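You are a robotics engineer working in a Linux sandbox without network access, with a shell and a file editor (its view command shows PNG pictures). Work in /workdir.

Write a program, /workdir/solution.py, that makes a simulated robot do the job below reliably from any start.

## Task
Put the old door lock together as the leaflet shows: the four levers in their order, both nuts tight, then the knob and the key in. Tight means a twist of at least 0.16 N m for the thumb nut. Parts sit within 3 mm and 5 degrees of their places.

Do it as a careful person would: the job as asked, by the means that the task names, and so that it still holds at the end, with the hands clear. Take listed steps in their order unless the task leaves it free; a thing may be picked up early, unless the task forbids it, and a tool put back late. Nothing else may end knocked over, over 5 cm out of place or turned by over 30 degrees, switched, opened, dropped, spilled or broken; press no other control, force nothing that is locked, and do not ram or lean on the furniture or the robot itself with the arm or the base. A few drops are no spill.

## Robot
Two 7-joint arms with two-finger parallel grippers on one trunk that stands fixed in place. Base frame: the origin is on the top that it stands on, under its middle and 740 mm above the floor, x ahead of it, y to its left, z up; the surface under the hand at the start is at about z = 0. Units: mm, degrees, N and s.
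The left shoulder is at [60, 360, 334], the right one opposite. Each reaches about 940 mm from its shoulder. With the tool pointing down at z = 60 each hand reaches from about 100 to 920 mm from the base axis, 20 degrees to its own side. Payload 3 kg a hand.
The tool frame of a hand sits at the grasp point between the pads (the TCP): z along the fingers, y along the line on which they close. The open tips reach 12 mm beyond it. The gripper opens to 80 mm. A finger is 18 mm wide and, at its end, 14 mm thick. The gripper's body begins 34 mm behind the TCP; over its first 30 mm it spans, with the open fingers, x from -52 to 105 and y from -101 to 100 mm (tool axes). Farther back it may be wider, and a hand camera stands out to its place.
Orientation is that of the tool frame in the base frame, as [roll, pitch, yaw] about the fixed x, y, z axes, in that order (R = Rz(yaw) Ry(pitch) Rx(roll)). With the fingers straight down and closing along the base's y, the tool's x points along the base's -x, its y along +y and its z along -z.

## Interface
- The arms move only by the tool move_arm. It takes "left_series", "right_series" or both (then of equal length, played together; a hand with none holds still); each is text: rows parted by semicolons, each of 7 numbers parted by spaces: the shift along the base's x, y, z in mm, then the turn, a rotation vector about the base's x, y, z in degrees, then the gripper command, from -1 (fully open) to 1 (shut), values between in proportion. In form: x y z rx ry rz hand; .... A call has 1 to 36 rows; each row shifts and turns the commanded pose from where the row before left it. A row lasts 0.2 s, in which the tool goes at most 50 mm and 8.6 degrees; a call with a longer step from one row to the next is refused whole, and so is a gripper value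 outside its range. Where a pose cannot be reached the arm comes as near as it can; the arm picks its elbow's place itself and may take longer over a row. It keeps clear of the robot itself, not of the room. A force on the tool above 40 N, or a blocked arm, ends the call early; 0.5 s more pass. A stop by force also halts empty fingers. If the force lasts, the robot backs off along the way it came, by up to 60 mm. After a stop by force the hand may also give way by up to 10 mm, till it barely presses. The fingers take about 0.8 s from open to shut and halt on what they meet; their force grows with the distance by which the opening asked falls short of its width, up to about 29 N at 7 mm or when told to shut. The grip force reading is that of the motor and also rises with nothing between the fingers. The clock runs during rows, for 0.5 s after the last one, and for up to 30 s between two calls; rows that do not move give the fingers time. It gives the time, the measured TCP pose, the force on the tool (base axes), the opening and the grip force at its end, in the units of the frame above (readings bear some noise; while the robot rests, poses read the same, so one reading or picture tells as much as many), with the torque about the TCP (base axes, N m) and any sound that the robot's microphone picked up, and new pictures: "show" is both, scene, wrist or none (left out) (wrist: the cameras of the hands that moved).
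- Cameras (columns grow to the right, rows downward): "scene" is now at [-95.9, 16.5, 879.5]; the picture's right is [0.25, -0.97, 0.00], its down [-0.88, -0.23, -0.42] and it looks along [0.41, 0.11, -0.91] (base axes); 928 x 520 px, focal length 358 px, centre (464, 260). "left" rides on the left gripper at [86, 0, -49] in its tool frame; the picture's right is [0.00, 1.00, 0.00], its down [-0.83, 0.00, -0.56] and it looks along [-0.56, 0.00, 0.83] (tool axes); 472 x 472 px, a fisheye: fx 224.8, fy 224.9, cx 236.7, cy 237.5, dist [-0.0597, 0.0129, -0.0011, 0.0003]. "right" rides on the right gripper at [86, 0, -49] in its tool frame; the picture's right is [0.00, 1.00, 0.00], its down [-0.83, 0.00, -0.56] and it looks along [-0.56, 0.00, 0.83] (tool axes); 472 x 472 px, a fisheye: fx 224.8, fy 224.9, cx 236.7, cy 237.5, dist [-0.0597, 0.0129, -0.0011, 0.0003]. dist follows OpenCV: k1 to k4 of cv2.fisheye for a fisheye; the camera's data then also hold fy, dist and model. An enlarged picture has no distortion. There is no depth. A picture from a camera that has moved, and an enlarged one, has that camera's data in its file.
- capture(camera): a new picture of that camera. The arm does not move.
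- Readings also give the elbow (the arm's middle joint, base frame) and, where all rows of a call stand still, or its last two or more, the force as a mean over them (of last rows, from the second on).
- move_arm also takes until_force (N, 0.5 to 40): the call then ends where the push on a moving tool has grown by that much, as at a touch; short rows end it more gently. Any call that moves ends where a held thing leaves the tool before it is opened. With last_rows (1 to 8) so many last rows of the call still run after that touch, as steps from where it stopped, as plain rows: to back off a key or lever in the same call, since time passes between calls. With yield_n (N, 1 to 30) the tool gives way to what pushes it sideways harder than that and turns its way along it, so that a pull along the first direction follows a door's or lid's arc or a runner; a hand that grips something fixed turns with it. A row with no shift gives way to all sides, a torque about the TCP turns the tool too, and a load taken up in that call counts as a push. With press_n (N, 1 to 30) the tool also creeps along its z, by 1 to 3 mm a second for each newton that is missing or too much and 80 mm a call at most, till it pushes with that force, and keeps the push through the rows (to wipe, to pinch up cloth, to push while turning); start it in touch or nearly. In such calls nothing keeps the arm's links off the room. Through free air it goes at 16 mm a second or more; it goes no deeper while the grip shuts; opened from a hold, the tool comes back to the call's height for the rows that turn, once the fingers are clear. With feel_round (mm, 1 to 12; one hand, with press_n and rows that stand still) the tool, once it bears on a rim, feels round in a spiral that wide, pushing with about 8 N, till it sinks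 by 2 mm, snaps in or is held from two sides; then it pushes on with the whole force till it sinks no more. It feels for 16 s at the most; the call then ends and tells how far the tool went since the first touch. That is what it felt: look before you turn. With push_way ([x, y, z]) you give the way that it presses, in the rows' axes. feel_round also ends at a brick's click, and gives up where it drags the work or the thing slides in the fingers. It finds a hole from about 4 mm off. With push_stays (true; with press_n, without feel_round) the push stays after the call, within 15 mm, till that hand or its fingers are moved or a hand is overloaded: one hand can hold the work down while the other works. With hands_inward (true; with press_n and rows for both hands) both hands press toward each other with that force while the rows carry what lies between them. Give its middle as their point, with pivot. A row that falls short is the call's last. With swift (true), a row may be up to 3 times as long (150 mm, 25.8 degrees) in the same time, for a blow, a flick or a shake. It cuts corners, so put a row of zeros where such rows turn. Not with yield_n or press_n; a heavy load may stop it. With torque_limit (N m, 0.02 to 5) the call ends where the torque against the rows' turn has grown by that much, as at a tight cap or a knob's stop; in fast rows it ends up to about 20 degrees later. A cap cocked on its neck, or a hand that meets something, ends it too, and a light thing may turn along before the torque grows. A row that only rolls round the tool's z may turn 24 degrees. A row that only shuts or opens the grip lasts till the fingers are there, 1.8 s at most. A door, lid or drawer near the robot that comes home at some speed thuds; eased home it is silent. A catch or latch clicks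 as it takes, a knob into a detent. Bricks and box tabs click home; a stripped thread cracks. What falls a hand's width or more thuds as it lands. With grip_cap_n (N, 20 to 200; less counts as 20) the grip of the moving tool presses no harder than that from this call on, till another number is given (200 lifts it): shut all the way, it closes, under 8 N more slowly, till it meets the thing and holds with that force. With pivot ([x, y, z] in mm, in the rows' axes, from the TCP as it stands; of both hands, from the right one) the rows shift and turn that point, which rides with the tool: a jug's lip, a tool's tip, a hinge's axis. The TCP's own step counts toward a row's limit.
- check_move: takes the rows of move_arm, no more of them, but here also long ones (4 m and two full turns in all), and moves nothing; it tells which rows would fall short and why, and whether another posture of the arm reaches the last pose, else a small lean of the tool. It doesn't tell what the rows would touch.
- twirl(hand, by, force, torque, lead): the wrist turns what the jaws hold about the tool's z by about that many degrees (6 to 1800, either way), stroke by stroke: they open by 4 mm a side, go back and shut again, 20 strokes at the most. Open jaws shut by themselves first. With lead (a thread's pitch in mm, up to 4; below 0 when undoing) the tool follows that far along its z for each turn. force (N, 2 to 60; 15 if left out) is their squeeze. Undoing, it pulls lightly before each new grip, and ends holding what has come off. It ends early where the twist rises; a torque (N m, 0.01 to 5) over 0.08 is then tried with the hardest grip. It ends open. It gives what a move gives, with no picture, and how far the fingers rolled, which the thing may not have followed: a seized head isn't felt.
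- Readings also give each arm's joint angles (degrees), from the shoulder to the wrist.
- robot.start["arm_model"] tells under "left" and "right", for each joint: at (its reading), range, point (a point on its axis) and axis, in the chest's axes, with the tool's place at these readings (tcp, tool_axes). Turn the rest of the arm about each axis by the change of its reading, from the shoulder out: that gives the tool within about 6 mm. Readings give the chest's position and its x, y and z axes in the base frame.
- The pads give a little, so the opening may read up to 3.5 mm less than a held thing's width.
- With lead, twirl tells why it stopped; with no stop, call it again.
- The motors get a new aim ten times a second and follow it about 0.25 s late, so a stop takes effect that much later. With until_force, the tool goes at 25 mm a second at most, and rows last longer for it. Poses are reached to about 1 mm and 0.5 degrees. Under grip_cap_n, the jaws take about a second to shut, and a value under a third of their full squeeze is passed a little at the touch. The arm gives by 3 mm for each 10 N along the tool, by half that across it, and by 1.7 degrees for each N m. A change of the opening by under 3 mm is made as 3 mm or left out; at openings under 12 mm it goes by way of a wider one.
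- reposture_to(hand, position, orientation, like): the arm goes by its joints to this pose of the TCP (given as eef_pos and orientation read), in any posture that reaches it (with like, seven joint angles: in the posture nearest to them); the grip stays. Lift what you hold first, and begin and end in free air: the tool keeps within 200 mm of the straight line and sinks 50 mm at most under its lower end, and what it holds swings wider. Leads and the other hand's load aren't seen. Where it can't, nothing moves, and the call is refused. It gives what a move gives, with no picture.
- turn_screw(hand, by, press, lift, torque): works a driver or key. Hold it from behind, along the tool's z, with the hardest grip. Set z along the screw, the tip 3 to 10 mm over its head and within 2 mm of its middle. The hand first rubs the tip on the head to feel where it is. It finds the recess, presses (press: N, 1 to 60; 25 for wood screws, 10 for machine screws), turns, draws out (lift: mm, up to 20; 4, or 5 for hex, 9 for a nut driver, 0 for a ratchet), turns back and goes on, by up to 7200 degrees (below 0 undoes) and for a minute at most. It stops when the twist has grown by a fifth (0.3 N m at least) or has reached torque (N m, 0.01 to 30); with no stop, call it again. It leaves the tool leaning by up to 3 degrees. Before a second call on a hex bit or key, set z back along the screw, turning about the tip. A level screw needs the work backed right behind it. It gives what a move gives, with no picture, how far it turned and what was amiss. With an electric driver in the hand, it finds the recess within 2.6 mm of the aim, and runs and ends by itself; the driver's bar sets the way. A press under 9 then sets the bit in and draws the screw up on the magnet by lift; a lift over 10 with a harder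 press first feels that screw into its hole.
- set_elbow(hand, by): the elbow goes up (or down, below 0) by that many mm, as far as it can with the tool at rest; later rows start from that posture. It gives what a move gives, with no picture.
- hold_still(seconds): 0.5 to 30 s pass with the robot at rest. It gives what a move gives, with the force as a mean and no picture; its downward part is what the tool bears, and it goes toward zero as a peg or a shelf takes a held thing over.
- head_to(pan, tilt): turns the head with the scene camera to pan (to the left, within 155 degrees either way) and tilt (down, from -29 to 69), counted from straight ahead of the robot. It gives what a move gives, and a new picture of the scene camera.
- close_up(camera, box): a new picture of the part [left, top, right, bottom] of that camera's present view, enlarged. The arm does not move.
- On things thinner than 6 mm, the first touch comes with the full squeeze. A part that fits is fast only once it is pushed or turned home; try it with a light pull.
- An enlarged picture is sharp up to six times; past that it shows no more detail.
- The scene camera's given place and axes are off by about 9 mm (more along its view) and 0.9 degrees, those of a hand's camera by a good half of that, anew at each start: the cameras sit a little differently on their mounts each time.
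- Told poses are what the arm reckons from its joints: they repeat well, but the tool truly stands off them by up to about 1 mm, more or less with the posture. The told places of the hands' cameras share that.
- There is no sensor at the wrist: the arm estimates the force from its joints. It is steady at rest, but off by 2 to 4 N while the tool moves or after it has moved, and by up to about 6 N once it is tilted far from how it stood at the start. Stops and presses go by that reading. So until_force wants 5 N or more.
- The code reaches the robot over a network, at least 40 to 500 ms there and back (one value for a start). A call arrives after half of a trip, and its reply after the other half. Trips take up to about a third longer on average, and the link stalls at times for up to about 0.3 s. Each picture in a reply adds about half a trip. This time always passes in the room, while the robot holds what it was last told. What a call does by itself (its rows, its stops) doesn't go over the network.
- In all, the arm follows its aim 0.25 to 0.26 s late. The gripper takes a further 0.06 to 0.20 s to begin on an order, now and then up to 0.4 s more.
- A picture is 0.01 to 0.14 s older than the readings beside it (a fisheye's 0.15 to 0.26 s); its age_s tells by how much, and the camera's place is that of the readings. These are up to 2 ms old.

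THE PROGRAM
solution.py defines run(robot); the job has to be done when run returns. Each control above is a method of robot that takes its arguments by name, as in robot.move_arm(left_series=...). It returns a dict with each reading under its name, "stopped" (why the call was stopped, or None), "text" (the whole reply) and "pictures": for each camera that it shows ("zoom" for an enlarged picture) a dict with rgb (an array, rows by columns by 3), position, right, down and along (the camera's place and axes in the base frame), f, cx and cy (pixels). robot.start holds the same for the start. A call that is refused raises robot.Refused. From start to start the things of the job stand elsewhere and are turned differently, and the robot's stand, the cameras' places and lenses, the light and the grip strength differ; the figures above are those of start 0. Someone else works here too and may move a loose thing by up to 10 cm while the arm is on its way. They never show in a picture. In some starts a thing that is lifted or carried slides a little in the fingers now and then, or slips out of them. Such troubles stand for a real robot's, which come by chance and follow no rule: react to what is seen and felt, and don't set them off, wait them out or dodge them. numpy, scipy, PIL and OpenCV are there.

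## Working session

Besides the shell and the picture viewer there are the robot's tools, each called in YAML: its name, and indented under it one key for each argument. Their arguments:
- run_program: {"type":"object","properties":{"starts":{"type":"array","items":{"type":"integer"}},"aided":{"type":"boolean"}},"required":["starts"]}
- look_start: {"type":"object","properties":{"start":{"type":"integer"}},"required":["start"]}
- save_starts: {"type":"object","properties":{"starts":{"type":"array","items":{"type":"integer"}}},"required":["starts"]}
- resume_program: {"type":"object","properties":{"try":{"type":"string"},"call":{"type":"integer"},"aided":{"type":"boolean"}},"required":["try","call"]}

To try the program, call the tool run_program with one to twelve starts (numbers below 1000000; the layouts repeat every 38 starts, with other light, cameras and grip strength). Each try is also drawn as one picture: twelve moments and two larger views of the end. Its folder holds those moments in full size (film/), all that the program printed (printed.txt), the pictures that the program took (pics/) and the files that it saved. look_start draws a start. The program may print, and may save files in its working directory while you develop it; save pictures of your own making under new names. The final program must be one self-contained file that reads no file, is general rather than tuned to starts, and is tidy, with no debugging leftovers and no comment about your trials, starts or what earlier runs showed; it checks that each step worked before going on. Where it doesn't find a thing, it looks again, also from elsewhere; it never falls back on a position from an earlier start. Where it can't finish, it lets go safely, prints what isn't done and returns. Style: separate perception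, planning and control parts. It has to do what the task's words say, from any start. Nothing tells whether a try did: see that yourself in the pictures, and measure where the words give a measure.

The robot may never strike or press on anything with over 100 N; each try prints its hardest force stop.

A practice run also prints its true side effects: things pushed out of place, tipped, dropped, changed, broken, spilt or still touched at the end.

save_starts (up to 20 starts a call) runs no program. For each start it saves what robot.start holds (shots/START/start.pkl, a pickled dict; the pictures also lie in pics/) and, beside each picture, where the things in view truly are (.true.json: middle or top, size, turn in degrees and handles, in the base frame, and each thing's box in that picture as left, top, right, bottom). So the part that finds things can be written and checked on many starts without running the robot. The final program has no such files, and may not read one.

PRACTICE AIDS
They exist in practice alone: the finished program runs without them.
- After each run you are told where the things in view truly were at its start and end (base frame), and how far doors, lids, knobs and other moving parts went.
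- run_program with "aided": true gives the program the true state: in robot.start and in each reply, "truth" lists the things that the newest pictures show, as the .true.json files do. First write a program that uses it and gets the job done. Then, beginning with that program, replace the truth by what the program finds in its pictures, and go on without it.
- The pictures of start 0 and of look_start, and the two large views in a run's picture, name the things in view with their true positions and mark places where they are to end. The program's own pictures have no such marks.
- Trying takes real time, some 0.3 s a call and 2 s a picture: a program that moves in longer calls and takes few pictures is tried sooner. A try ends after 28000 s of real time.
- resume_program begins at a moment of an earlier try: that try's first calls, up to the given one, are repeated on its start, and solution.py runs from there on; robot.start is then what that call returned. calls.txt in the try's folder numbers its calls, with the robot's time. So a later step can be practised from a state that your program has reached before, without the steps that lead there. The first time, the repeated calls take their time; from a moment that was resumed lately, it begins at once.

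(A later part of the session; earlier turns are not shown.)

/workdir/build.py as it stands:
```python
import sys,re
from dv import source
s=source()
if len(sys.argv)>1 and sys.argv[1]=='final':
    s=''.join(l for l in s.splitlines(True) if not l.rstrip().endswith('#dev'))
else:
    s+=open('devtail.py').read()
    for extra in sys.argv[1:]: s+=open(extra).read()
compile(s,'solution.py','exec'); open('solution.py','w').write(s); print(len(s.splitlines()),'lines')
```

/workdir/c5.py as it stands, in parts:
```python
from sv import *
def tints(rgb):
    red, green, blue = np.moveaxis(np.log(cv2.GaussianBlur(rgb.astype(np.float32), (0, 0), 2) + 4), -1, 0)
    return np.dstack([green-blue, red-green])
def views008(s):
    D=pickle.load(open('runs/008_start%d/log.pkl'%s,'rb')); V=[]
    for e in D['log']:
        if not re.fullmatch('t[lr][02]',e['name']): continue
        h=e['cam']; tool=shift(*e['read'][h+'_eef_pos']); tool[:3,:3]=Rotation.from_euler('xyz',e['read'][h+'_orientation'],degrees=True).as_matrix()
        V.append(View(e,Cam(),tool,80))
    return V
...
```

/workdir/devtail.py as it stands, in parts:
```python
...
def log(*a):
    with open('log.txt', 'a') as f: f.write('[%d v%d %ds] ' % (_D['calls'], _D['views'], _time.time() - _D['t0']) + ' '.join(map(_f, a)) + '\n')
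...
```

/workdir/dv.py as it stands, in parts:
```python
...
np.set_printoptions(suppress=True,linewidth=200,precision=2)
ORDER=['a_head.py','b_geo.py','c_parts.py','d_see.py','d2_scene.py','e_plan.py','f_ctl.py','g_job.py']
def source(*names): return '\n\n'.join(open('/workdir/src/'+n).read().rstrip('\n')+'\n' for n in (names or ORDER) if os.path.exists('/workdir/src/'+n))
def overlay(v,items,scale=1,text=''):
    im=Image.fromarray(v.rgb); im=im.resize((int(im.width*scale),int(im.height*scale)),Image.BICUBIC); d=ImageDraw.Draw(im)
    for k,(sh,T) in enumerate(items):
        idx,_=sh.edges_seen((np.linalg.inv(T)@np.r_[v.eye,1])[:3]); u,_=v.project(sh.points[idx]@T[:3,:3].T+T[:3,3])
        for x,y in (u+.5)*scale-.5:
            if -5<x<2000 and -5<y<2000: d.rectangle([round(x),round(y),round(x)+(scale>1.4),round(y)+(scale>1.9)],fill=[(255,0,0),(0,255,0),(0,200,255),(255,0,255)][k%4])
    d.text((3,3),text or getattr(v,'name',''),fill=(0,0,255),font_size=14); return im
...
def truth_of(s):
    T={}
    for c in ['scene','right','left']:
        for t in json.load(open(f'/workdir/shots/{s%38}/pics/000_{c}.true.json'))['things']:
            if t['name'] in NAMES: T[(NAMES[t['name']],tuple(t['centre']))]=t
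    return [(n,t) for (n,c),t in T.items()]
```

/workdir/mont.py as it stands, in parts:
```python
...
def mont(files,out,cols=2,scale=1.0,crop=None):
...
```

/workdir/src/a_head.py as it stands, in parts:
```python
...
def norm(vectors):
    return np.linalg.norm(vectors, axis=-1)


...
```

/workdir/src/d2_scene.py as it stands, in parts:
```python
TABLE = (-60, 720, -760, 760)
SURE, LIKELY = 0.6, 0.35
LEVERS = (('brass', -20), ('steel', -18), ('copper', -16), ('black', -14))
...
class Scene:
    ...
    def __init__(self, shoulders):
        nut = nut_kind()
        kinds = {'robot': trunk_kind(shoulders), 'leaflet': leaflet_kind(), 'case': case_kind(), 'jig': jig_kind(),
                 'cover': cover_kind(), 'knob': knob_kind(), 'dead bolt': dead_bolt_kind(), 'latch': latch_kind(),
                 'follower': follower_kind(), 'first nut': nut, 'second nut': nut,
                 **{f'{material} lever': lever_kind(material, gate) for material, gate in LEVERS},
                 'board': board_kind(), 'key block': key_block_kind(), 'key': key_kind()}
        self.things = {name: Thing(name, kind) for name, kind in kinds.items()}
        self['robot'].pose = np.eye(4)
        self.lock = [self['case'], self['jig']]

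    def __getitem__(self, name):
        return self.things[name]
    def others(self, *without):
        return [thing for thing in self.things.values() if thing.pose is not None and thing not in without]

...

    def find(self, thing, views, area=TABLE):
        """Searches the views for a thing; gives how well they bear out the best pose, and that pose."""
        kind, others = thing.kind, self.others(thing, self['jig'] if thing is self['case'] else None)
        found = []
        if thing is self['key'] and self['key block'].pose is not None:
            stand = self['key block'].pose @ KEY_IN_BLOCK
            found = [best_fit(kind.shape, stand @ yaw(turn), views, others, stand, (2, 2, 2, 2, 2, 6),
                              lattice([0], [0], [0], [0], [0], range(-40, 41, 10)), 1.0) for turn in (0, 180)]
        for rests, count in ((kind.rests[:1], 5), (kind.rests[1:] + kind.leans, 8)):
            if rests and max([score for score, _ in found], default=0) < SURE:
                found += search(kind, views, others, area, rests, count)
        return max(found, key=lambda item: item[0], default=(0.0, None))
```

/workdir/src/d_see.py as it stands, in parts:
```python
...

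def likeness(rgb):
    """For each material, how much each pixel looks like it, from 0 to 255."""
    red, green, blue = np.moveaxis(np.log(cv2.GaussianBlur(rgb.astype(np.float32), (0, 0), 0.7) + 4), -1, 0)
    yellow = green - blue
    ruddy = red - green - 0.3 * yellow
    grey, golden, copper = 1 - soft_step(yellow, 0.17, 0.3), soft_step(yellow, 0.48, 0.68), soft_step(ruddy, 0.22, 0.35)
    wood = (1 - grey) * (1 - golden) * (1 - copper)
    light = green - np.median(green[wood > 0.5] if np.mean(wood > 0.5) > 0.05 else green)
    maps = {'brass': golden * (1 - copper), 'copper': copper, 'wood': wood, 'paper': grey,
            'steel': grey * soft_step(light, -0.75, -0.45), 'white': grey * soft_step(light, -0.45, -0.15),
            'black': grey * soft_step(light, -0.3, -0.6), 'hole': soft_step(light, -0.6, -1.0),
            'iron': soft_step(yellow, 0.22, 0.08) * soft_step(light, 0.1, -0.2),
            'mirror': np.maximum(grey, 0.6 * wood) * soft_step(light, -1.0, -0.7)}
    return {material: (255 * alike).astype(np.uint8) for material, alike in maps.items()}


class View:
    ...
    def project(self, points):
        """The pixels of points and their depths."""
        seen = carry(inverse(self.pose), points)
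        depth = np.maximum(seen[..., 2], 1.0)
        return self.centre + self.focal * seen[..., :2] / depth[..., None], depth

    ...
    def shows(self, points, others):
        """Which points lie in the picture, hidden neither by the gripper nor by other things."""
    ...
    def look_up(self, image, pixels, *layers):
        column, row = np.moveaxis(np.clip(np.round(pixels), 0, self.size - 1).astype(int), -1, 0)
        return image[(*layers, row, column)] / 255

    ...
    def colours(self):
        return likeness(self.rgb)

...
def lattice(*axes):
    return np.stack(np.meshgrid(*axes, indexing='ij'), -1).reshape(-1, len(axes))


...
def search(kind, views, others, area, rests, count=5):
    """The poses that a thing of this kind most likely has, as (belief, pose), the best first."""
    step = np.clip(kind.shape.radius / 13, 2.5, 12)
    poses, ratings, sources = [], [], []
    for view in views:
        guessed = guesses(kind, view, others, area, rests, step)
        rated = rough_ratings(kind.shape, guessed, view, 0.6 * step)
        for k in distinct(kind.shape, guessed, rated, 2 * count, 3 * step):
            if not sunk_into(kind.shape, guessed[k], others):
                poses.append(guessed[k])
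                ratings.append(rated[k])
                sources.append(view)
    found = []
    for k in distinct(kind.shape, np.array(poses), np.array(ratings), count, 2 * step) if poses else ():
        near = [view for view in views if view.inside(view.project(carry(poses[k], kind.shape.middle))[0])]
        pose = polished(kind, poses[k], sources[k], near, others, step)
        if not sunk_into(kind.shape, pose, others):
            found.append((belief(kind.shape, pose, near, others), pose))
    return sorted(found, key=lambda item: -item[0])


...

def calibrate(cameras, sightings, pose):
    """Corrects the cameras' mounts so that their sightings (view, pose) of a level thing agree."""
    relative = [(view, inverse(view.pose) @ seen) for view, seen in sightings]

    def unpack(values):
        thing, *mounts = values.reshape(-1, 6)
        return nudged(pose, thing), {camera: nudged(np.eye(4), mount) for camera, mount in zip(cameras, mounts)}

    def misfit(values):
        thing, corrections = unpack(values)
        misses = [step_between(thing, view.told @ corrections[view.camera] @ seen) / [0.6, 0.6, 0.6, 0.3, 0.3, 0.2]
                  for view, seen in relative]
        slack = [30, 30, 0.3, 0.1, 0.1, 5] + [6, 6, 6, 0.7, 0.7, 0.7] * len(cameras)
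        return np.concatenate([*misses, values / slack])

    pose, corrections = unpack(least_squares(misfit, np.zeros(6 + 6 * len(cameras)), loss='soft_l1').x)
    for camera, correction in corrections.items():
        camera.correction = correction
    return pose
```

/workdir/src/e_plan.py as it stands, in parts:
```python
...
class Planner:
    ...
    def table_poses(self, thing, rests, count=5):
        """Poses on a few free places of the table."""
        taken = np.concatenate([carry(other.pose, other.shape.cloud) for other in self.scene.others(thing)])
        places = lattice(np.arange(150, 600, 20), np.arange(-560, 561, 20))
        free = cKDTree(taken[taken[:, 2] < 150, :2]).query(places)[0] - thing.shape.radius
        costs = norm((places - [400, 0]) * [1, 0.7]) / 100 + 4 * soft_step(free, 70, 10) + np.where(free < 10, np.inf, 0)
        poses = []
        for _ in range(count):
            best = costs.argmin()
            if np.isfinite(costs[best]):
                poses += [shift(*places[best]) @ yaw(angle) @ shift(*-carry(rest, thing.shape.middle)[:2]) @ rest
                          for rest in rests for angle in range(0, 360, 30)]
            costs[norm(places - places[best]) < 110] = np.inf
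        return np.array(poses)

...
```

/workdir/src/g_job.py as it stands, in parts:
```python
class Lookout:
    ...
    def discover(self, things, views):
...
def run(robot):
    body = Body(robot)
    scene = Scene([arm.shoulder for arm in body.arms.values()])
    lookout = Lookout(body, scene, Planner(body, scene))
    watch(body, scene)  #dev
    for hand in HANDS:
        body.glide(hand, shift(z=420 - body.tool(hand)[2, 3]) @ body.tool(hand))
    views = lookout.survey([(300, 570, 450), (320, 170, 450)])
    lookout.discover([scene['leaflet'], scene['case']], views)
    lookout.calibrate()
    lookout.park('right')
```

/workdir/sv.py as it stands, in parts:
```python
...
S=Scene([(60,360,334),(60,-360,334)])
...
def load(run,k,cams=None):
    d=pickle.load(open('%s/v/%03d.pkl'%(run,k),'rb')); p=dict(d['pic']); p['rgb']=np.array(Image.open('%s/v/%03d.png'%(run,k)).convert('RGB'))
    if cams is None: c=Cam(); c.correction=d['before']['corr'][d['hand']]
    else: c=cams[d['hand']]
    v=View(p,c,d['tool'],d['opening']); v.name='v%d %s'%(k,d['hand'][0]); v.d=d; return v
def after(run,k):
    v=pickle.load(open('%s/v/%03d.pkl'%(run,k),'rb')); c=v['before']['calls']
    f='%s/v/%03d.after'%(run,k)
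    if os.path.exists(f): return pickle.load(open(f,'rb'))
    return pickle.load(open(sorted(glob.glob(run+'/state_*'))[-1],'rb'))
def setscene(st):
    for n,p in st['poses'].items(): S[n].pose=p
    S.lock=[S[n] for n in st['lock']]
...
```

View /tmp/a.png

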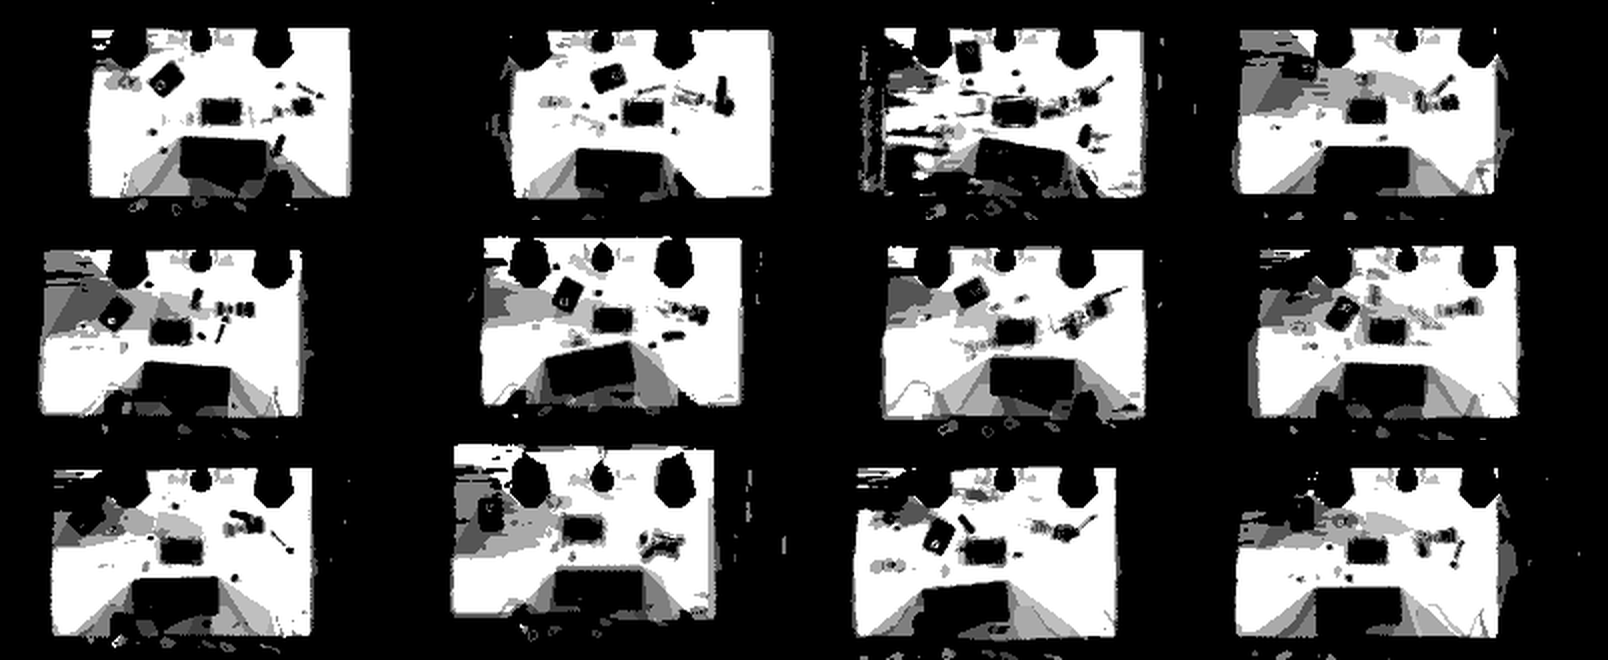

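```bash
cd /workdir; cat > ed.py <<'E'
def sub(f,a,b):
    f='/workdir/src/'+f if '/' not in f and not f.startswith('dev') else f
    s=open(f).read(); assert s.count(a)==1,(f,a,s.count(a)); open(f,'w').write(s.replace(a,b))
E
python3 - <<'E'
from ed import sub
sub('d_see.py','''def likeness(rgb):
    """For each material, how much each pixel looks like it, from 0 to 255."""
    red, green, blue = np.moveaxis(np.log(cv2.GaussianBlur(rgb.astype(np.float32), (0, 0), 0.7) + 4), -1, 0)
    yellow = green - blue
    ruddy = red - green - 0.3 * yellow
''','''def tints(rgb, blur):
    """How bright, how yellow and how ruddy each pixel is."""
    red, green, blue = np.moveaxis(np.log(cv2.GaussianBlur(rgb.astype(np.float32), (0, 0), blur) + 4), -1, 0)
    return green, green - blue, red - green - 0.3 * (green - blue)


def likeness(rgb):
    """For each material, how much each pixel looks like it, from 0 to 255."""
    bright, yellow, ruddy = tints(rgb, 0.7)
''')
sub('d_see.py',"light = green - np.median(green[wood > 0.5] if np.mean(wood > 0.5) > 0.05 else green)","light = bright - np.median(bright[wood > 0.5] if np.mean(wood > 0.5) > 0.05 else bright)")
sub('d_see.py','''def calibrate(''','''def table_extent(views, others):
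    """The rectangle (x0, x1, y0, y1) round the table top: where the views show the tint of the wood ahead."""
    xs, ys = np.arange(-200, 1000, 10), np.arange(-1000, 1001, 10)
    cells = lattice(xs, ys, [0])
    ahead = np.all(np.abs(cells[:, :2] - [300, 0]) < [200, 400], 1)
    alike, seen = np.zeros((2, len(cells)))
    for view in views:
        pixels, shown = view.project(cells)[0], view.shows(cells, others)
        tint = 255 * view.look_up(np.dstack(tints(view.rgb, 2)[1:]), pixels)
        sample = shown & ahead & (view.look_up(view.colours['wood'], pixels) > 0.5)
        if sample.sum() > 300:
            alike += shown & (norm(tint - np.median(tint[sample], 0)) < 0.11)
            seen += shown
    gain = ((alike - 0.25 * seen) / np.maximum(seen, 1)).reshape(len(xs), len(ys))

    def best_run(values):
        sums = np.concatenate([[0], np.cumsum(values)])
        return slice(*np.unravel_index(np.triu(sums - sums[:, None]).argmax(), (len(sums),) * 2))

    columns = best_run(gain[(xs > 100) & (xs < 500)].sum(0))
    rows = best_run(gain[:, columns].sum(1))
    return (*xs[rows][[0, -1]], *ys[columns][[0, -1]])


def calibrate(''')
sub('d2_scene.py','''TABLE = (-60, 720, -760, 760)
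''','')
sub('d2_scene.py','''        self.lock = [self['case'], self['jig']]
''','''        self.lock = [self['case'], self['jig']]
        self.table = None
''')
sub('d2_scene.py','views, area=TABLE)','views, area=None)')
sub('d2_scene.py','''        found = []
''','''        found, area = [], area or self.table
''')
sub('e_plan.py','''        places = lattice(np.arange(150, 600, 20), np.arange(-560, 561, 20))
''','''        places = lattice(np.arange(150, 600, 20), np.arange(-560, 561, 20))
        low, high = np.reshape(self.scene.table, (2, 2)).T
        places = places[np.minimum(places - low, high - places).min(1) > thing.shape.radius + 70]
''')
sub('g_job.py','''    lookout.discover([scene['leaflet']''','''    scene.table = table_extent(views, scene.others())
    log('table', scene.table)  #dev
    lookout.discover([scene['leaflet']''')
E
cat >> c5.py <<'E'
E
python3 - <<'E'
import re
s=open('/workdir/c5.py').read(); s=s[:s.index('ims=[]')]+'''
for s in range(12): print(s,table_extent(views008(s),[S['robot']]),[t['centre'] for n,t in truth_of(s) if n=='case'])
V=[load('runs/012_start0',k) for k in range(20)]; t=time.time(); print(table_extent(V,[S['robot']]),time.time()-t)
'''
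open('/workdir/c5.py','w').write(s.replace('def tints','def tints0'))
E
OPENBLAS_NUM_THREADS=1 python3 c5.py | sed 's/np.int64//g'; python3 build.py
```

```text
0 ((-60), (780), (-560), (750)) [[350.0, 100.0, 30.0]]
1 ((-50), (780), (-460), (850)) [[350.0, 200.0, 30.0]]
2 ((-60), (780), (-610), (710)) [[350.0, 50.0, 30.0]]
3 ((-60), (770), (-840), (450)) [[350.0, -200.0, 30.0]]
4 ((-50), (770), (-790), (510)) [[350.0, -150.0, 30.0]]
5 ((-110), (720), (-610), (700)) [[300.0, 50.0, 30.0]]
6 ((-70), (780), (-600), (700)) [[350.0, 50.0, 30.0]]
7 ((-70), (780), (-750), (560)) [[350.0, -100.0, 30.0]]
8 ((-60), (770), (-740), (560)) [[350.0, -100.0, 30.0]]
9 ((-180), (660), (-750), (560)) [[250.0, -100.0, 30.0]]
10 ((-60), (780), (-750), (560)) [[350.0, -100.0, 30.0]]
11 ((-60), (780), (-850), (470)) [[350.0, -200.0, 30.0]]
((-60), (770), (-550), (750)) 0.6454381942749023
1563 lines
```

run_program:
  starts: [2,3,5,6,9,13,14,18,31,33,36]
  aided: true

```text
start 2: the program ran to its end; ended at 20 s after 28 calls; force stops 0; side effects: none; picture: runs/013_start2/film.png
truly, at the start (base frame, mm): dead bolt middle [468.0, 405.0, 8.0], turned 165.0 degrees; brass lock lever middle [283.0, 397.0, 16.0], turned 11.0 degrees; steel lock lever middle [302.0, 299.0, 16.0], turned 11.0 degrees; copper lock lever middle [274.0, 446.0, 16.0], turned 11.0 degrees; black lock lever middle [293.0, 348.0, 16.0], turned 11.0 degrees; latch bolt middle [214.0, 479.0, 17.0], turned -56.0 degrees; brass follower middle [243.0, 85.0, 11.0], turned 65.0 degrees; lock cover middle [78.0, -182.0, 9.0], turned -172.0 degrees; white door knob middle [442.0, -266.0, 33.0], turned -15.0 degrees; iron door key middle [340.0, -238.0, 43.0], turned -76.0 degrees; thumb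 nut middle [207.0, -173.0, 8.0], turned -50.0 degrees; thumb nut middle [159.0, 56.0, 8.0], turned 14.0 degrees; leaflet middle [614.0, 82.0, 133.0], turned -99.0 degrees; lock case middle [350.0, 50.0, 30.0], turned -90.0 degrees; lock parts board middle [299.0, 324.0, 8.0], turned -79.0 degrees; knob block middle [329.0, -191.0, 13.0], turned -76.0 degrees
truly, at the end (base frame, mm): dead bolt middle [468.0, 405.0, 8.0], turned 165.0 degrees; brass lock lever middle [283.0, 397.0, 16.0], turned 11.0 degrees; steel lock lever middle [302.0, 299.0, 16.0], turned 11.0 degrees; copper lock lever middle [274.0, 446.0, 16.0], turned 11.0 degrees; black lock lever middle [293.0, 348.0, 16.0], turned 11.0 degrees; latch bolt middle [214.0, 479.0, 17.0], turned -56.0 degrees; brass follower middle [243.0, 85.0, 11.0], turned 65.0 degrees; lock cover middle [78.0, -182.0, 9.0], turned -172.0 degrees; white door knob middle [442.0, -266.0, 33.0], turned -15.0 degrees; iron door key middle [340.0, -238.0, 43.0], turned -76.0 degrees; thumb nut middle [207.0, -173.0, 8.0], turned -50.0 degrees; thumb nut middle [159.0, 56.0, 8.0], turned 14.0 degrees; knob block middle [329.0, -191.0, 13.0], turned -76.0 degrees; lock case middle [350.0, 50.0, 30.0], turned -90.0 degrees; leaflet middle [614.0, 82.0, 133.0], turned -99.0 degrees
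.py", line 1518, in run
    lookout.calibrate()
    ~~~~~~~~~~~~~~~~~^^
  File "solution.py", line 1489, in calibrate
    views.append(self.view_of(case.middle, 105, 250, views, hands=[hand], slant=slant, turned=True))
                 ~~~~~~~~~~~~^^^^^^^^^^^^^^^^^^^^^^^^^^^^^^^^^^^^^^^^^^^^^^^^^^^^^^^^^^^^^^^^^^^^^^
  File "solution.py", line 1478, in view_of
    hand, tool, posture = self.planner.viewpoint(point, distance, earlier, **options)
                          ~~~~~~~~~~~~~~~~~~~~~~^^^^^^^^^^^^^^^^^^^^^^^^^^^^^^^^^^^^^
  File "solution.py", line 1300, in viewpoint
    raise Trouble('no camera can be brought to look there')
<run_path>.Trouble: no camera can be brought to look there

start 3: the program ran to its end; ended at 32 s after 28 calls; force stops 0; side effects: none; picture: runs/013_start3/film.png
truly, at the start (base frame, mm): dead bolt middle [304.0, 68.0, 25.0], turned -164.0 degrees; brass lock lever middle [319.0, 189.0, 16.0], turned 9.0 degrees; steel lock lever middle [336.0, 91.0, 16.0], turned 9.0 degrees; copper lock lever middle [311.0, 239.0, 16.0], turned 9.0 degrees; black lock lever middle [328.0, 140.0, 16.0], turned 9.0 degrees; latch bolt middle [230.0, 185.0, 14.0], turned -44.0 degrees; brass follower middle [486.0, -110.0, 11.0], turned 41.0 degrees; lock cover middle [127.0, -533.0, 9.0], turned 79.0 degrees; white door knob middle [203.0, -221.0, 33.0], turned -42.0 degrees; iron door key middle [330.0, -540.0, 43.0], turned -109.0 degrees; thumb nut middle [432.0, -646.0, 8.0], turned 8.0 degrees; thumb nut middle [516.0, -444.0, 8.0], turned 97.0 degrees; knob block middle [346.0, -494.0, 13.0], turned -109.0 degrees; leaflet middle [636.0, -193.0, 133.0], turned -90.0 degrees; lock parts board middle [334.0, 116.0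, 8.0], turned -81.0 degrees; lock case middle [350.0, -200.0, 30.0], turned -90.0 degrees
truly, at the end (base frame, mm): dead bolt middle [304.0, 68.0, 25.0], turned -164.0 degrees; brass lock lever middle [319.0, 189.0, 16.0], turned 9.0 degrees; steel lock lever middle [336.0, 91.0, 16.0], turned 9.0 degrees; copper lock lever middle [311.0, 239.0, 16.0], turned 9.0 degrees; black lock lever middle [328.0, 140.0, 16.0], turned 9.0 degrees; latch bolt middle [230.0, 185.0, 14.0], turned -44.0 degrees; brass follower middle [486.0, -110.0, 11.0], turned 41.0 degrees; lock cover middle [127.0, -533.0, 9.0], turned 79.0 degrees; white door knob middle [203.0, -221.0, 33.0], turned -42.0 degrees; iron door key middle [330.0, -540.0, 43.0], turned -109.0 degrees; thumb nut middle [432.0, -646.0, 8.0], turned 8.0 degrees; thumb nut middle [516.0, -444.0, 8.0], turned 97.0 degrees; lock case middle [350.0, -200.0, 30.0], turned -90.0 degrees; leaflet middle [636.0, -193.0, 133.0], turned -90.0 degrees
.py", line 1518, in run
    lookout.calibrate()
    ~~~~~~~~~~~~~~~~~^^
  File "solution.py", line 1489, in calibrate
    views.append(self.view_of(case.middle, 105, 250, views, hands=[hand], slant=slant, turned=True))
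                 ~~~~~~~~~~~~^^^^^^^^^^^^^^^^^^^^^^^^^^^^^^^^^^^^^^^^^^^^^^^^^^^^^^^^^^^^^^^^^^^^^^
  File "solution.py", line 1478, in view_of
    hand, tool, posture = self.planner.viewpoint(point, distance, earlier, **options)
                          ~~~~~~~~~~~~~~~~~~~~~~^^^^^^^^^^^^^^^^^^^^^^^^^^^^^^^^^^^^^
  File "solution.py", line 1300, in viewpoint
    raise Trouble('no camera can be brought to look there')
<run_path>.Trouble: no camera can be brought to look there

start 5: the program ran to its end; ended at 97 s after 55 calls; force stops 0; side effects: none; picture: runs/013_start5/film.png
truly, at the start (base frame, mm): dead bolt middle [375.0, 358.0, 8.0], turned 95.0 degrees; brass lock lever middle [268.0, 452.0, 16.0], turned -17.0 degrees; steel lock lever middle [239.0, 356.0, 16.0], turned -17.0 degrees; copper lock lever middle [283.0, 499.0, 16.0], turned -17.0 degrees; black lock lever middle [253.0, 404.0, 16.0], turned -17.0 degrees; latch bolt middle [254.0, 415.0, 24.0], turned -117.0 degrees; brass follower middle [424.0, 248.0, 11.0], turned -145.0 degrees; lock cover middle [173.0, -172.0, 9.0], turned -27.0 degrees; white door knob middle [388.0, -118.0, 16.0], turned 86.0 degrees; iron door key middle [333.0, -255.0, 43.0], turned -105.0 degrees; thumb nut middle [37.0, -224.0, 8.0], turned 3.0 degrees; thumb nut middle [166.0, -18.0, 8.0], turned -165.0 degrees; leaflet middle [544.0, -54.0, 133.0], turned -79.0 degrees; lock parts board middle [248.0, 379.0, 8.0], turned -107.0 degrees; lock case middle [300.0, 50.0, 30.0], turned -90.0 degrees
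truly, at the end (base frame, mm): dead bolt middle [375.0, 358.0, 8.0], turned 95.0 degrees; brass lock lever middle [268.0, 452.0, 16.0], turned -17.0 degrees; steel lock lever middle [239.0, 356.0, 16.0], turned -17.0 degrees; copper lock lever middle [283.0, 499.0, 16.0], turned -17.0 degrees; black lock lever middle [253.0, 404.0, 16.0], turned -17.0 degrees; latch bolt middle [254.0, 415.0, 24.0], turned -117.0 degrees; brass follower middle [424.0, 248.0, 11.0], turned -145.0 degrees; lock cover middle [173.0, -172.0, 9.0], turned -27.0 degrees; white door knob middle [388.0, -118.0, 16.0], turned 86.0 degrees; iron door key middle [333.0, -255.0, 43.0], turned -105.0 degrees; thumb nut middle [37.0, -224.0, 8.0], turned 3.0 degrees; thumb nut middle [166.0, -18.0, 8.0], turned -165.0 degrees

start 6: the program ran to its end; ended at 110 s after 55 calls; force stops 0; side effects: none; picture: runs/013_start6/film.png
truly, at the start (base frame, mm): dead bolt middle [327.0, 338.0, 22.0], turned -171.0 degrees; brass lock lever middle [249.0, 436.0, 16.0], turned 18.0 degrees; steel lock lever middle [279.0, 341.0, 16.0], turned 18.0 degrees; copper lock lever middle [233.0, 484.0, 16.0], turned 18.0 degrees; black lock lever middle [264.0, 389.0, 16.0], turned 18.0 degrees; latch bolt middle [165.0, 520.0, 12.0], turned 113.0 degrees; brass follower middle [188.0, 78.0, 11.0], turned -139.0 degrees; lock cover middle [162.0, -172.0, 9.0], turned 118.0 degrees; white door knob middle [406.0, -73.0, 33.0], turned -135.0 degrees; iron door key middle [404.0, -254.0, 43.0], turned -114.0 degrees; thumb nut middle [284.0, -388.0, 8.0], turned -96.0 degrees; thumb nut middle [233.0, -48.0, 8.0], turned -148.0 degrees; leaflet middle [580.0, 137.0, 133.0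], turned -92.0 degrees; lock case middle [350.0, 50.0, 30.0], turned -90.0 degrees; lock parts board middle [273.0, 365.0, 8.0], turned -72.0 degrees; knob block middle [424.0, -210.0, 13.0], turned -114.0 degrees
truly, at the end (base frame, mm): dead bolt middle [327.0, 338.0, 22.0], turned -171.0 degrees; brass lock lever middle [249.0, 436.0, 16.0], turned 18.0 degrees; steel lock lever middle [279.0, 341.0, 16.0], turned 18.0 degrees; copper lock lever middle [233.0, 484.0, 16.0], turned 18.0 degrees; black lock lever middle [264.0, 389.0, 16.0], turned 18.0 degrees; latch bolt middle [165.0, 520.0, 12.0], turned 113.0 degrees; brass follower middle [188.0, 78.0, 11.0], turned -139.0 degrees; lock cover middle [162.0, -172.0, 9.0], turned 118.0 degrees; white door knob middle [406.0, -73.0, 33.0], turned -135.0 degrees; iron door key middle [404.0, -254.0, 43.0], turned -114.0 degrees; thumb nut middle [284.0, -388.0, 8.0], turned -96.0 degrees; thumb nut middle [233.0, -48.0, 8.0], turned -148.0 degrees

start 9: the program ran to its end; ended at 118 s after 56 calls; force stops 0; side effects: none; picture: runs/013_start9/film.png
truly, at the start (base frame, mm): dead bolt middle [358.0, 234.0, 21.0], turned 138.0 degrees; brass lock lever middle [325.0, 293.0, 16.0], turned -15.0 degrees; steel lock lever middle [298.0, 197.0, 16.0], turned -15.0 degrees; copper lock lever middle [338.0, 342.0, 16.0], turned -15.0 degrees; black lock lever middle [310.0, 246.0, 16.0], turned -16.0 degrees; latch bolt middle [277.0, 327.0, 14.0], turned -104.0 degrees; brass follower middle [336.0, -238.0, 11.0], turned -130.0 degrees; lock cover middle [184.0, -558.0, 9.0], turned -176.0 degrees; white door knob middle [141.0, -231.0, 33.0], turned -25.0 degrees; iron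 door key middle [235.0, -391.0, 43.0], turned -98.0 degrees; thumb nut middle [378.0, -151.0, 8.0], turned -116.0 degrees; thumb nut middle [41.0, -477.0, 8.0], turned -109.0 degrees; leaflet middle [543.0, -18.0, 133.0], turned -90.0 degrees; lock case middle [250.0, -100.0, 30.0], turned -90.0 degrees; knob block middle [242.0, -343.0, 13.0], turned -98.0 degrees
truly, at the end (base frame, mm): dead bolt middle [358.0, 234.0, 21.0], turned 138.0 degrees; brass lock lever middle [325.0, 293.0, 16.0], turned -15.0 degrees; steel lock lever middle [298.0, 197.0, 16.0], turned -15.0 degrees; copper lock lever middle [338.0, 342.0, 16.0], turned -15.0 degrees; black lock lever middle [310.0, 246.0, 16.0], turned -16.0 degrees; latch bolt middle [277.0, 327.0, 14.0], turned -104.0 degrees; brass follower middle [336.0, -238.0, 11.0], turned -130.0 degrees; lock cover middle [184.0, -558.0, 9.0], turned -176.0 degrees; white door knob middle [141.0, -231.0, 33.0], turned -25.0 degrees; iron door key middle [235.0, -391.0, 43.0], turned -98.0 degrees; thumb nut middle [378.0, -151.0, 8.0], turned -116.0 degrees; thumb nut middle [41.0, -477.0, 8.0], turned -109.0 degrees

start 13: the program ran to its end; ended at 102 s after 55 calls; force stops 0; side effects: none; picture: runs/013_start13/film.png
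truly, at the start (base frame, mm): dead bolt middle [297.0, 355.0, 14.0], turned -48.0 degrees; brass lock lever middle [283.0, 256.0, 16.0], turned 1.0 degrees; steel lock lever middle [285.0, 156.0, 16.0], turned 1.0 degrees; copper lock lever middle [282.0, 306.0, 16.0], turned 1.0 degrees; black lock lever middle [285.0, 207.0, 16.0], turned 1.0 degrees; latch bolt middle [293.0, 190.0, 24.0], turned -84.0 degrees; brass follower middle [472.0, -24.0, 11.0], turned -60.0 degrees; lock cover middle [241.0, -360.0, 9.0], turned -48.0 degrees; white door knob middle [627.0, -386.0, 33.0], turned -125.0 degrees; iron door key middle [438.0, -338.0, 43.0], turned -104.0 degrees; thumb nut middle [230.0, -139.0, 8.0], turned -74.0 degrees; leaflet middle [641.0, -111.0, 133.0], turned -89.0 degrees; knob block middle [449.0, -290.0, 13.0], turned -104.0 degrees; lock case middle [350.0, -100.0, 30.0], turned -90.0 degrees; lock parts board middle [287.0, 181.0, 8.0], turned -89.0 degrees
truly, at the end (base frame, mm): dead bolt middle [297.0, 355.0, 14.0], turned -48.0 degrees; brass lock lever middle [283.0, 256.0, 16.0], turned 1.0 degrees; steel lock lever middle [285.0, 156.0, 16.0], turned 1.0 degrees; copper lock lever middle [282.0, 306.0, 16.0], turned 1.0 degrees; black lock lever middle [285.0, 207.0, 16.0], turned 1.0 degrees; latch bolt middle [293.0, 190.0, 24.0], turned -84.0 degrees; brass follower middle [472.0, -24.0, 11.0], turned -60.0 degrees; lock cover middle [241.0, -360.0, 9.0], turned -48.0 degrees; white door knob middle [627.0, -386.0, 33.0], turned -125.0 degrees; iron door key middle [438.0, -338.0, 43.0], turned -104.0 degrees; thumb nut middle [230.0, -139.0, 8.0], turned -74.0 degrees; thumb nut middle [223.0, -575.0, 8.0], turned 43.0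 degrees

start 14: the program ran to its end; ended at 99 s after 55 calls; force stops 0; side effects: none; picture: runs/013_start14/film.png
truly, at the start (base frame, mm): dead bolt middle [372.0, 393.0, 16.0], turned -53.0 degrees; brass lock lever middle [295.0, 353.0, 16.0], turned -22.0 degrees; steel lock lever middle [258.0, 260.0, 16.0], turned -22.0 degrees; copper lock lever middle [314.0, 399.0, 16.0], turned -22.0 degrees; black lock lever middle [277.0, 307.0, 16.0], turned -22.0 degrees; latch bolt middle [341.0, 220.0, 11.0], turned 40.0 degrees; brass follower middle [513.0, 327.0, 11.0], turned 176.0 degrees; lock cover middle [324.0, -276.0, 9.0], turned -88.0 degrees; white door knob middle [91.0, -228.0, 33.0], turned -140.0 degrees; iron door key middle [471.0, -246.0, 43.0], turned -102.0 degrees; thumb nut middle [199.0, 61.0, 8.0], turned 47.0 degrees; thumb nut middle [259.0, -419.0, 8.0], turned -124.0 degrees; leaflet middle [653.0, -25.0, 133.0], turned -93.0 degrees; knob block middle [481.0, -198.0, 13.0], turned -102.0 degrees; lock case middle [350.0, 0.0, 30.0], turned -90.0 degrees; lock parts board middle [269.0, 283.0, 8.0], turned -112.0 degrees
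truly, at the end (base frame, mm): dead bolt middle [372.0, 393.0, 16.0], turned -53.0 degrees; brass lock lever middle [295.0, 353.0, 16.0], turned -22.0 degrees; steel lock lever middle [258.0, 260.0, 16.0], turned -22.0 degrees; copper lock lever middle [314.0, 399.0, 16.0], turned -22.0 degrees; black lock lever middle [277.0, 307.0, 16.0], turned -22.0 degrees; latch bolt middle [341.0, 220.0, 11.0], turned 40.0 degrees; brass follower middle [513.0, 327.0, 11.0], turned 176.0 degrees; lock cover middle [324.0, -276.0, 9.0], turned -88.0 degrees; white door knob middle [91.0, -228.0, 33.0], turned -140.0 degrees; iron door key middle [471.0, -246.0, 43.0], turned -102.0 degrees; thumb nut middle [199.0, 61.0, 8.0], turned 47.0 degrees; thumb nut middle [259.0, -419.0, 8.0], turned -124.0 degrees

start 18: the program ran to its end; ended at 118 s after 55 calls; force stops 0; side effects: none; picture: runs/013_start18/film.png
truly, at the start (base frame, mm): dead bolt middle [287.0, 283.0, 26.0], turned -5.0 degrees; brass lock lever middle [263.0, 288.0, 16.0], turned 19.0 degrees; steel lock lever middle [296.0, 194.0, 16.0], turned 19.0 degrees; copper lock lever middle [246.0, 336.0, 16.0], turned 19.0 degrees; black lock lever middle [279.0, 241.0, 16.0], turned 19.0 degrees; latch bolt middle [264.0, 52.0, 9.0], turned -14.0 degrees; brass follower middle [482.0, -46.0, 11.0], turned -138.0 degrees; lock cover middle [297.0, -279.0, 9.0], turned 82.0 degrees; white door knob middle [322.0, -464.0, 33.0], turned 122.0 degrees; iron door key middle [417.0, -325.0, 43.0], turned -117.0 degrees; thumb nut middle [197.0, -202.0, 8.0], turned 52.0 degrees; thumb nut middle [197.0, -386.0, 8.0], turned 131.0 degrees; leaflet middle [621.0, -113.0, 133.0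], turned -91.0 degrees; knob block middle [439.0, -282.0, 13.0], turned -117.0 degrees; lock case middle [350.0, -100.0, 30.0], turned -90.0 degrees; lock parts board middle [289.0, 218.0, 8.0], turned -71.0 degrees
truly, at the end (base frame, mm): dead bolt middle [287.0, 283.0, 26.0], turned -5.0 degrees; brass lock lever middle [263.0, 288.0, 16.0], turned 19.0 degrees; steel lock lever middle [296.0, 194.0, 16.0], turned 19.0 degrees; copper lock lever middle [246.0, 336.0, 16.0], turned 19.0 degrees; black lock lever middle [279.0, 241.0, 16.0], turned 19.0 degrees; latch bolt middle [264.0, 52.0, 9.0], turned -14.0 degrees; brass follower middle [482.0, -46.0, 11.0], turned -138.0 degrees; lock cover middle [297.0, -279.0, 9.0], turned 82.0 degrees; white door knob middle [322.0, -464.0, 33.0], turned 122.0 degrees; iron door key middle [417.0, -325.0, 43.0], turned -117.0 degrees; thumb nut middle [197.0, -202.0, 8.0], turned 52.0 degrees; thumb nut middle [197.0, -386.0, 8.0], turned 131.0 degrees

start 31: the program ran to its end; ended at 118 s after 57 calls; force stops 0; side effects: none; picture: runs/013_start31/film.png
truly, at the start (base frame, mm): dead bolt middle [376.0, 401.0, 23.0], turned 136.0 degrees; brass lock lever middle [326.0, 579.0, 16.0], turned 8.0 degrees; steel lock lever middle [340.0, 480.0, 16.0], turned 8.0 degrees; copper lock lever middle [319.0, 629.0, 16.0], turned 8.0 degrees; black lock lever middle [333.0, 530.0, 16.0], turned 8.0 degrees; latch bolt middle [293.0, 676.0, 17.0], turned 99.0 degrees; brass follower middle [195.0, 225.0, 11.0], turned 162.0 degrees; lock cover middle [85.0, 142.0, 9.0], turned -6.0 degrees; white door knob middle [519.0, -90.0, 33.0], turned 63.0 degrees; iron door key middle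 [321.0, -66.0, 43.0], turned -105.0 degrees; thumb nut middle [125.0, -92.0, 8.0], turned 175.0 degrees; thumb nut middle [587.0, -64.0, 8.0], turned 134.0 degrees; lock parts board middle [338.0, 505.0, 8.0], turned -82.0 degrees; leaflet middle [611.0, 328.0, 133.0], turned -96.0 degrees; knob block middle [333.0, -19.0, 13.0], turned -105.0 degrees; lock case middle [350.0, 200.0, 30.0], turned -90.0 degrees
truly, at the end (base frame, mm): dead bolt middle [376.0, 401.0, 23.0], turned 136.0 degrees; brass lock lever middle [326.0, 579.0, 16.0], turned 8.0 degrees; steel lock lever middle [340.0, 480.0, 16.0], turned 8.0 degrees; copper lock lever middle [319.0, 629.0, 16.0], turned 8.0 degrees; black lock lever middle [333.0, 530.0, 16.0], turned 8.0 degrees; latch bolt middle [293.0, 676.0, 17.0], turned 99.0 degrees; brass follower middle [195.0, 225.0, 11.0], turned 162.0 degrees; lock cover middle [85.0, 142.0, 9.0], turned -6.0 degrees; white door knob middle [519.0, -90.0, 33.0], turned 63.0 degrees; iron door key middle [321.0, -66.0, 43.0], turned -105.0 degrees; thumb nut middle [125.0, -92.0, 8.0], turned 175.0 degrees; thumb nut middle [587.0, -64.0, 8.0], turned 134.0 degrees

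start 33: the program ran to its end; ended at 120 s after 55 calls; force stops 0; side effects: none; picture: runs/013_start33/film.png
truly, at the start (base frame, mm): dead bolt middle [481.0, 256.0, 8.0], turned 72.0 degrees; brass lock lever middle [333.0, 282.0, 16.0], turned 0.0 degrees; steel lock lever middle [332.0, 181.0, 16.0], turned 0.0 degrees; copper lock lever middle [333.0, 332.0, 16.0], turned 0.0 degrees; black lock lever middle [335.0, 233.0, 16.0], turned -3.0 degrees; latch bolt middle [364.0, 211.0, 14.0], turned 160.0 degrees; brass follower middle [96.0, 53.0, 11.0], turned -4.0 degrees; lock cover middle [151.0, -497.0, 9.0], turned 11.0 degrees; white door knob middle [355.0, -437.0, 33.0], turned -3.0 degrees; iron door key middle [308.0, -417.0, 43.0], turned -86.0 degrees; thumb nut middle [180.0, -104.0, 8.0], turned -102.0 degrees; thumb nut middle [362.0, -255.0, 8.0], turned 68.0 degrees; leaflet middle [550.0, -195.0, 133.0], turned -90.0 degrees; lock case middle [350.0, -100.0, 30.0], turned -90.0 degrees; knob block middle [305.0, -369.0, 13.0], turned -86.0 degrees; lock parts board middle [335.0, 207.0, 8.0], turned -90.0 degrees
truly, at the end (base frame, mm): dead bolt middle [481.0, 256.0, 8.0], turned 72.0 degrees; brass lock lever middle [333.0, 282.0, 16.0], turned 0.0 degrees; steel lock lever middle [332.0, 181.0, 16.0], turned 0.0 degrees; copper lock lever middle [333.0, 332.0, 16.0], turned 0.0 degrees; black lock lever middle [335.0, 233.0, 16.0], turned -3.0 degrees; latch bolt middle [364.0, 211.0, 14.0], turned 160.0 degrees; brass follower middle [96.0, 53.0, 11.0], turned -4.0 degrees; lock cover middle [151.0, -497.0, 9.0], turned 11.0 degrees; white door knob middle [355.0, -437.0, 33.0], turned -3.0 degrees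; iron door key middle [308.0, -417.0, 43.0], turned -86.0 degrees; thumb nut middle [180.0, -104.0, 8.0], turned -102.0 degrees; thumb nut middle [362.0, -255.0, 8.0], turned 68.0 degrees

start 36: the program ran to its end; ended at 23 s after 28 calls; force stops 0; side effects: none; picture: runs/013_start36/film.png
truly, at the start (base frame, mm): dead bolt middle [383.0, 334.0, 16.0], turned 142.0 degrees; brass lock lever middle [314.0, 389.0, 16.0], turned 5.0 degrees; steel lock lever middle [324.0, 289.0, 16.0], turned 6.0 degrees; copper lock lever middle [309.0, 439.0, 16.0], turned 6.0 degrees; black lock lever middle [306.0, 353.0, 16.0], turned -31.0 degrees; latch bolt middle [289.0, 196.0, 17.0], turned 40.0 degrees; brass follower middle [206.0, -56.0, 11.0], turned 132.0 degrees; lock cover middle [169.0, -209.0, 9.0], turned 36.0 degrees; white door knob middle [331.0, -219.0, 33.0], turned -14.0 degrees; iron door key middle [463.0, -305.0, 43.0], turned -64.0 degrees; thumb nut middle [482.0, -58.0, 8.0], turned 35.0 degrees; thumb nut middle [294.0, -136.0, 8.0], turned 26.0 degrees; leaflet middle [658.0, 12.0, 133.0], turned -88.0 degrees; lock parts board middle [324.0, 314.0, 8.0], turned -84.0 degrees; knob block middle [442.0, -261.0, 13.0], turned -64.0 degrees; lock case middle [350.0, 0.0, 30.0], turned -90.0 degrees
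truly, at the end (base frame, mm): dead bolt middle [383.0, 334.0, 16.0], turned 142.0 degrees; brass lock lever middle [314.0, 389.0, 16.0], turned 5.0 degrees; steel lock lever middle [324.0, 289.0, 16.0], turned 6.0 degrees; copper lock lever middle [309.0, 439.0, 16.0], turned 6.0 degrees; black lock lever middle [306.0, 353.0, 16.0], turned -31.0 degrees; latch bolt middle [289.0, 196.0, 17.0], turned 40.0 degrees; brass follower middle [206.0, -56.0, 11.0], turned 132.0 degrees; lock cover middle [169.0, -209.0, 9.0], turned 36.0 degrees; white door knob middle [331.0, -219.0, 33.0], turned -14.0 degrees; iron door key middle [463.0, -305.0, 43.0], turned -64.0 degrees; thumb nut middle [482.0, -58.0, 8.0], turned 35.0 degrees; thumb nut middle [294.0, -136.0, 8.0], turned 26.0 degrees; knob block middle [442.0, -261.0, 13.0], turned -64.0 degrees; lock case middle [350.0, 0.0, 30.0], turned -90.0 degrees; leaflet middle [658.0, 12.0, 133.0], turned -88.0 degrees
.py", line 1518, in run
    lookout.calibrate()
    ~~~~~~~~~~~~~~~~~^^
  File "solution.py", line 1489, in calibrate
    views.append(self.view_of(case.middle, 105, 250, views, hands=[hand], slant=slant, turned=True))
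                 ~~~~~~~~~~~~^^^^^^^^^^^^^^^^^^^^^^^^^^^^^^^^^^^^^^^^^^^^^^^^^^^^^^^^^^^^^^^^^^^^^^
  File "solution.py", line 1478, in view_of
    hand, tool, posture = self.planner.viewpoint(point, distance, earlier, **options)
                          ~~~~~~~~~~~~~~~~~~~~~~^^^^^^^^^^^^^^^^^^^^^^^^^^^^^^^^^^^^^
  File "solution.py", line 1300, in viewpoint
    raise Trouble('no camera can be brought to look there')
<run_path>.Trouble: no camera can be brought to look there
```

```bash
cd /workdir; for s in 2 3 5 6 9 13 14 18 31 33 36; do echo "$s: $(grep -E 'table|found' runs/013_start$s/log.txt | sed 's/np.int64//g' | cut -d']' -f2 | tr '\n' ' ') cal: $(grep cal\  runs/013_start$s/log.txt | grep -v File| awk '{printf "%s ",$6}')"; done;  OPENBLAS_NUM_THREADS=1 python3 - <<'E'
from sv import *
ims=[]
for s in (2,3,36,33):
    run='runs/013_start%d'%s
    for k in (5,15,8):
        v=load(run,k); st=after(run,k); setscene(st); ims.append(overlay(v,[(t.shape,t.pose) for t in S.others(S['robot'],S['jig'])],.66))
mont(ims,'/tmp/a.png',6,1)
E
```

```text
2:  table ((-60), (770), (-600), (700))  found leaflet 0.34 <603.1 64.9 -0.3 | -0.1 0.1 74.6>  found case 0.60 <351.5 45.5 10.0 | 0.1 0.1 -89.6>  cal: 
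3:  table ((-70), (760), (-840), (450))  found leaflet 0.30 <737.0 -4.2 -0.2 | -0.1 -0.1 22.0>  found case 0.48 <347.6 -206.2 10.3 | -0.1 -0.3 -91.3>  cal: 
5:  table ((-200), (720), (-600), (700))  found leaflet 0.44 <549.6 -60.1 0.3 | -0.1 -0.2 -74.8>  found case 0.56 <300.8 48.7 9.2 | -0.0 0.3 -90.0>  cal: 0.87 0.64 0.68 0.72 0.86 0.72 0.69 0.65 0.70 0.72 
6:  table ((-70), (780), (-590), (700))  found leaflet 0.39 <593.8 122.7 -1.9 | 0.1 0.3 -89.1>  found case 0.54 <355.9 44.7 11.9 | 0.0 -0.1 -89.8>  cal: 0.69 0.80 0.69 0.80 0.58 0.73 0.71 0.69 0.70 0.74 
9:  table ((-200), (690), (-750), (560))  found leaflet 0.43 <646.2 -12.8 0.4 | 0.3 -0.4 90.5>  found case 0.54 <239.9 -106.6 10.2 | -0.0 -0.1 -89.7>  cal: 0.59 0.72 0.82 0.53 0.69 0.86 0.66 0.73 0.56 0.54 
13:  table ((-60), (780), (-750), (580))  found leaflet 0.40 <650.4 -117.6 -0.6 | -0.2 -0.1 -92.1>  found case 0.64 <355.1 -97.1 10.0 | -0.2 -0.5 -90.8>  cal: 0.85 0.71 0.67 0.70 0.73 0.84 0.72 0.57 0.62 0.59 
14:  table ((-70), (780), (-640), (640))  found leaflet 0.45 <691.2 -35.9 0.4 | 0.2 -0.2 83.5>  found case 0.53 <357.4 -10.6 11.2 | -0.0 -0.0 -89.7>  cal: 0.82 0.59 0.47 0.47 0.73 0.30 0.55 0.54 0.66 0.26 
18:  table ((-60), (770), (-740), (580))  found leaflet 0.52 <622.1 -86.7 0.7 | 0.5 -0.3 89.3>  found case 0.66 <351.1 -99.6 9.7 | 0.0 0.1 -90.0>  cal: 0.86 0.69 0.68 0.79 0.65 0.83 0.73 0.67 0.64 0.84 
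31:  table ((-70), (760), (-450), (840))  found leaflet 0.41 <690.8 407.5 -0.7 | -0.0 -0.3 71.5>  found case 0.75 <343.2 201.9 8.0 | -0.1 -0.3 -89.9>  cal: 0.89 0.86 0.51 0.74 0.75 0.86 0.42 0.64 0.66 0.55 
33:  table ((-60), (770), (-740), (550))  found leaflet 0.43 <644.4 -197.0 -0.8 | -0.1 -0.2 90.4>  found case 0.64 <351.5 -97.1 11.4 | -0.2 0.0 -90.4>  cal: 0.72 0.66 0.66 0.74 0.68 0.90 0.75 0.61 0.78 0.86 
36:  table ((-70), (780), (-650), (640))  found leaflet 0.34 <662.3 -4.2 0.1 | -0.1 0.4 80.0>  found case 0.53 <356.0 -0.8 13.6 | -0.0 0.1 -90.1>  cal: 
```

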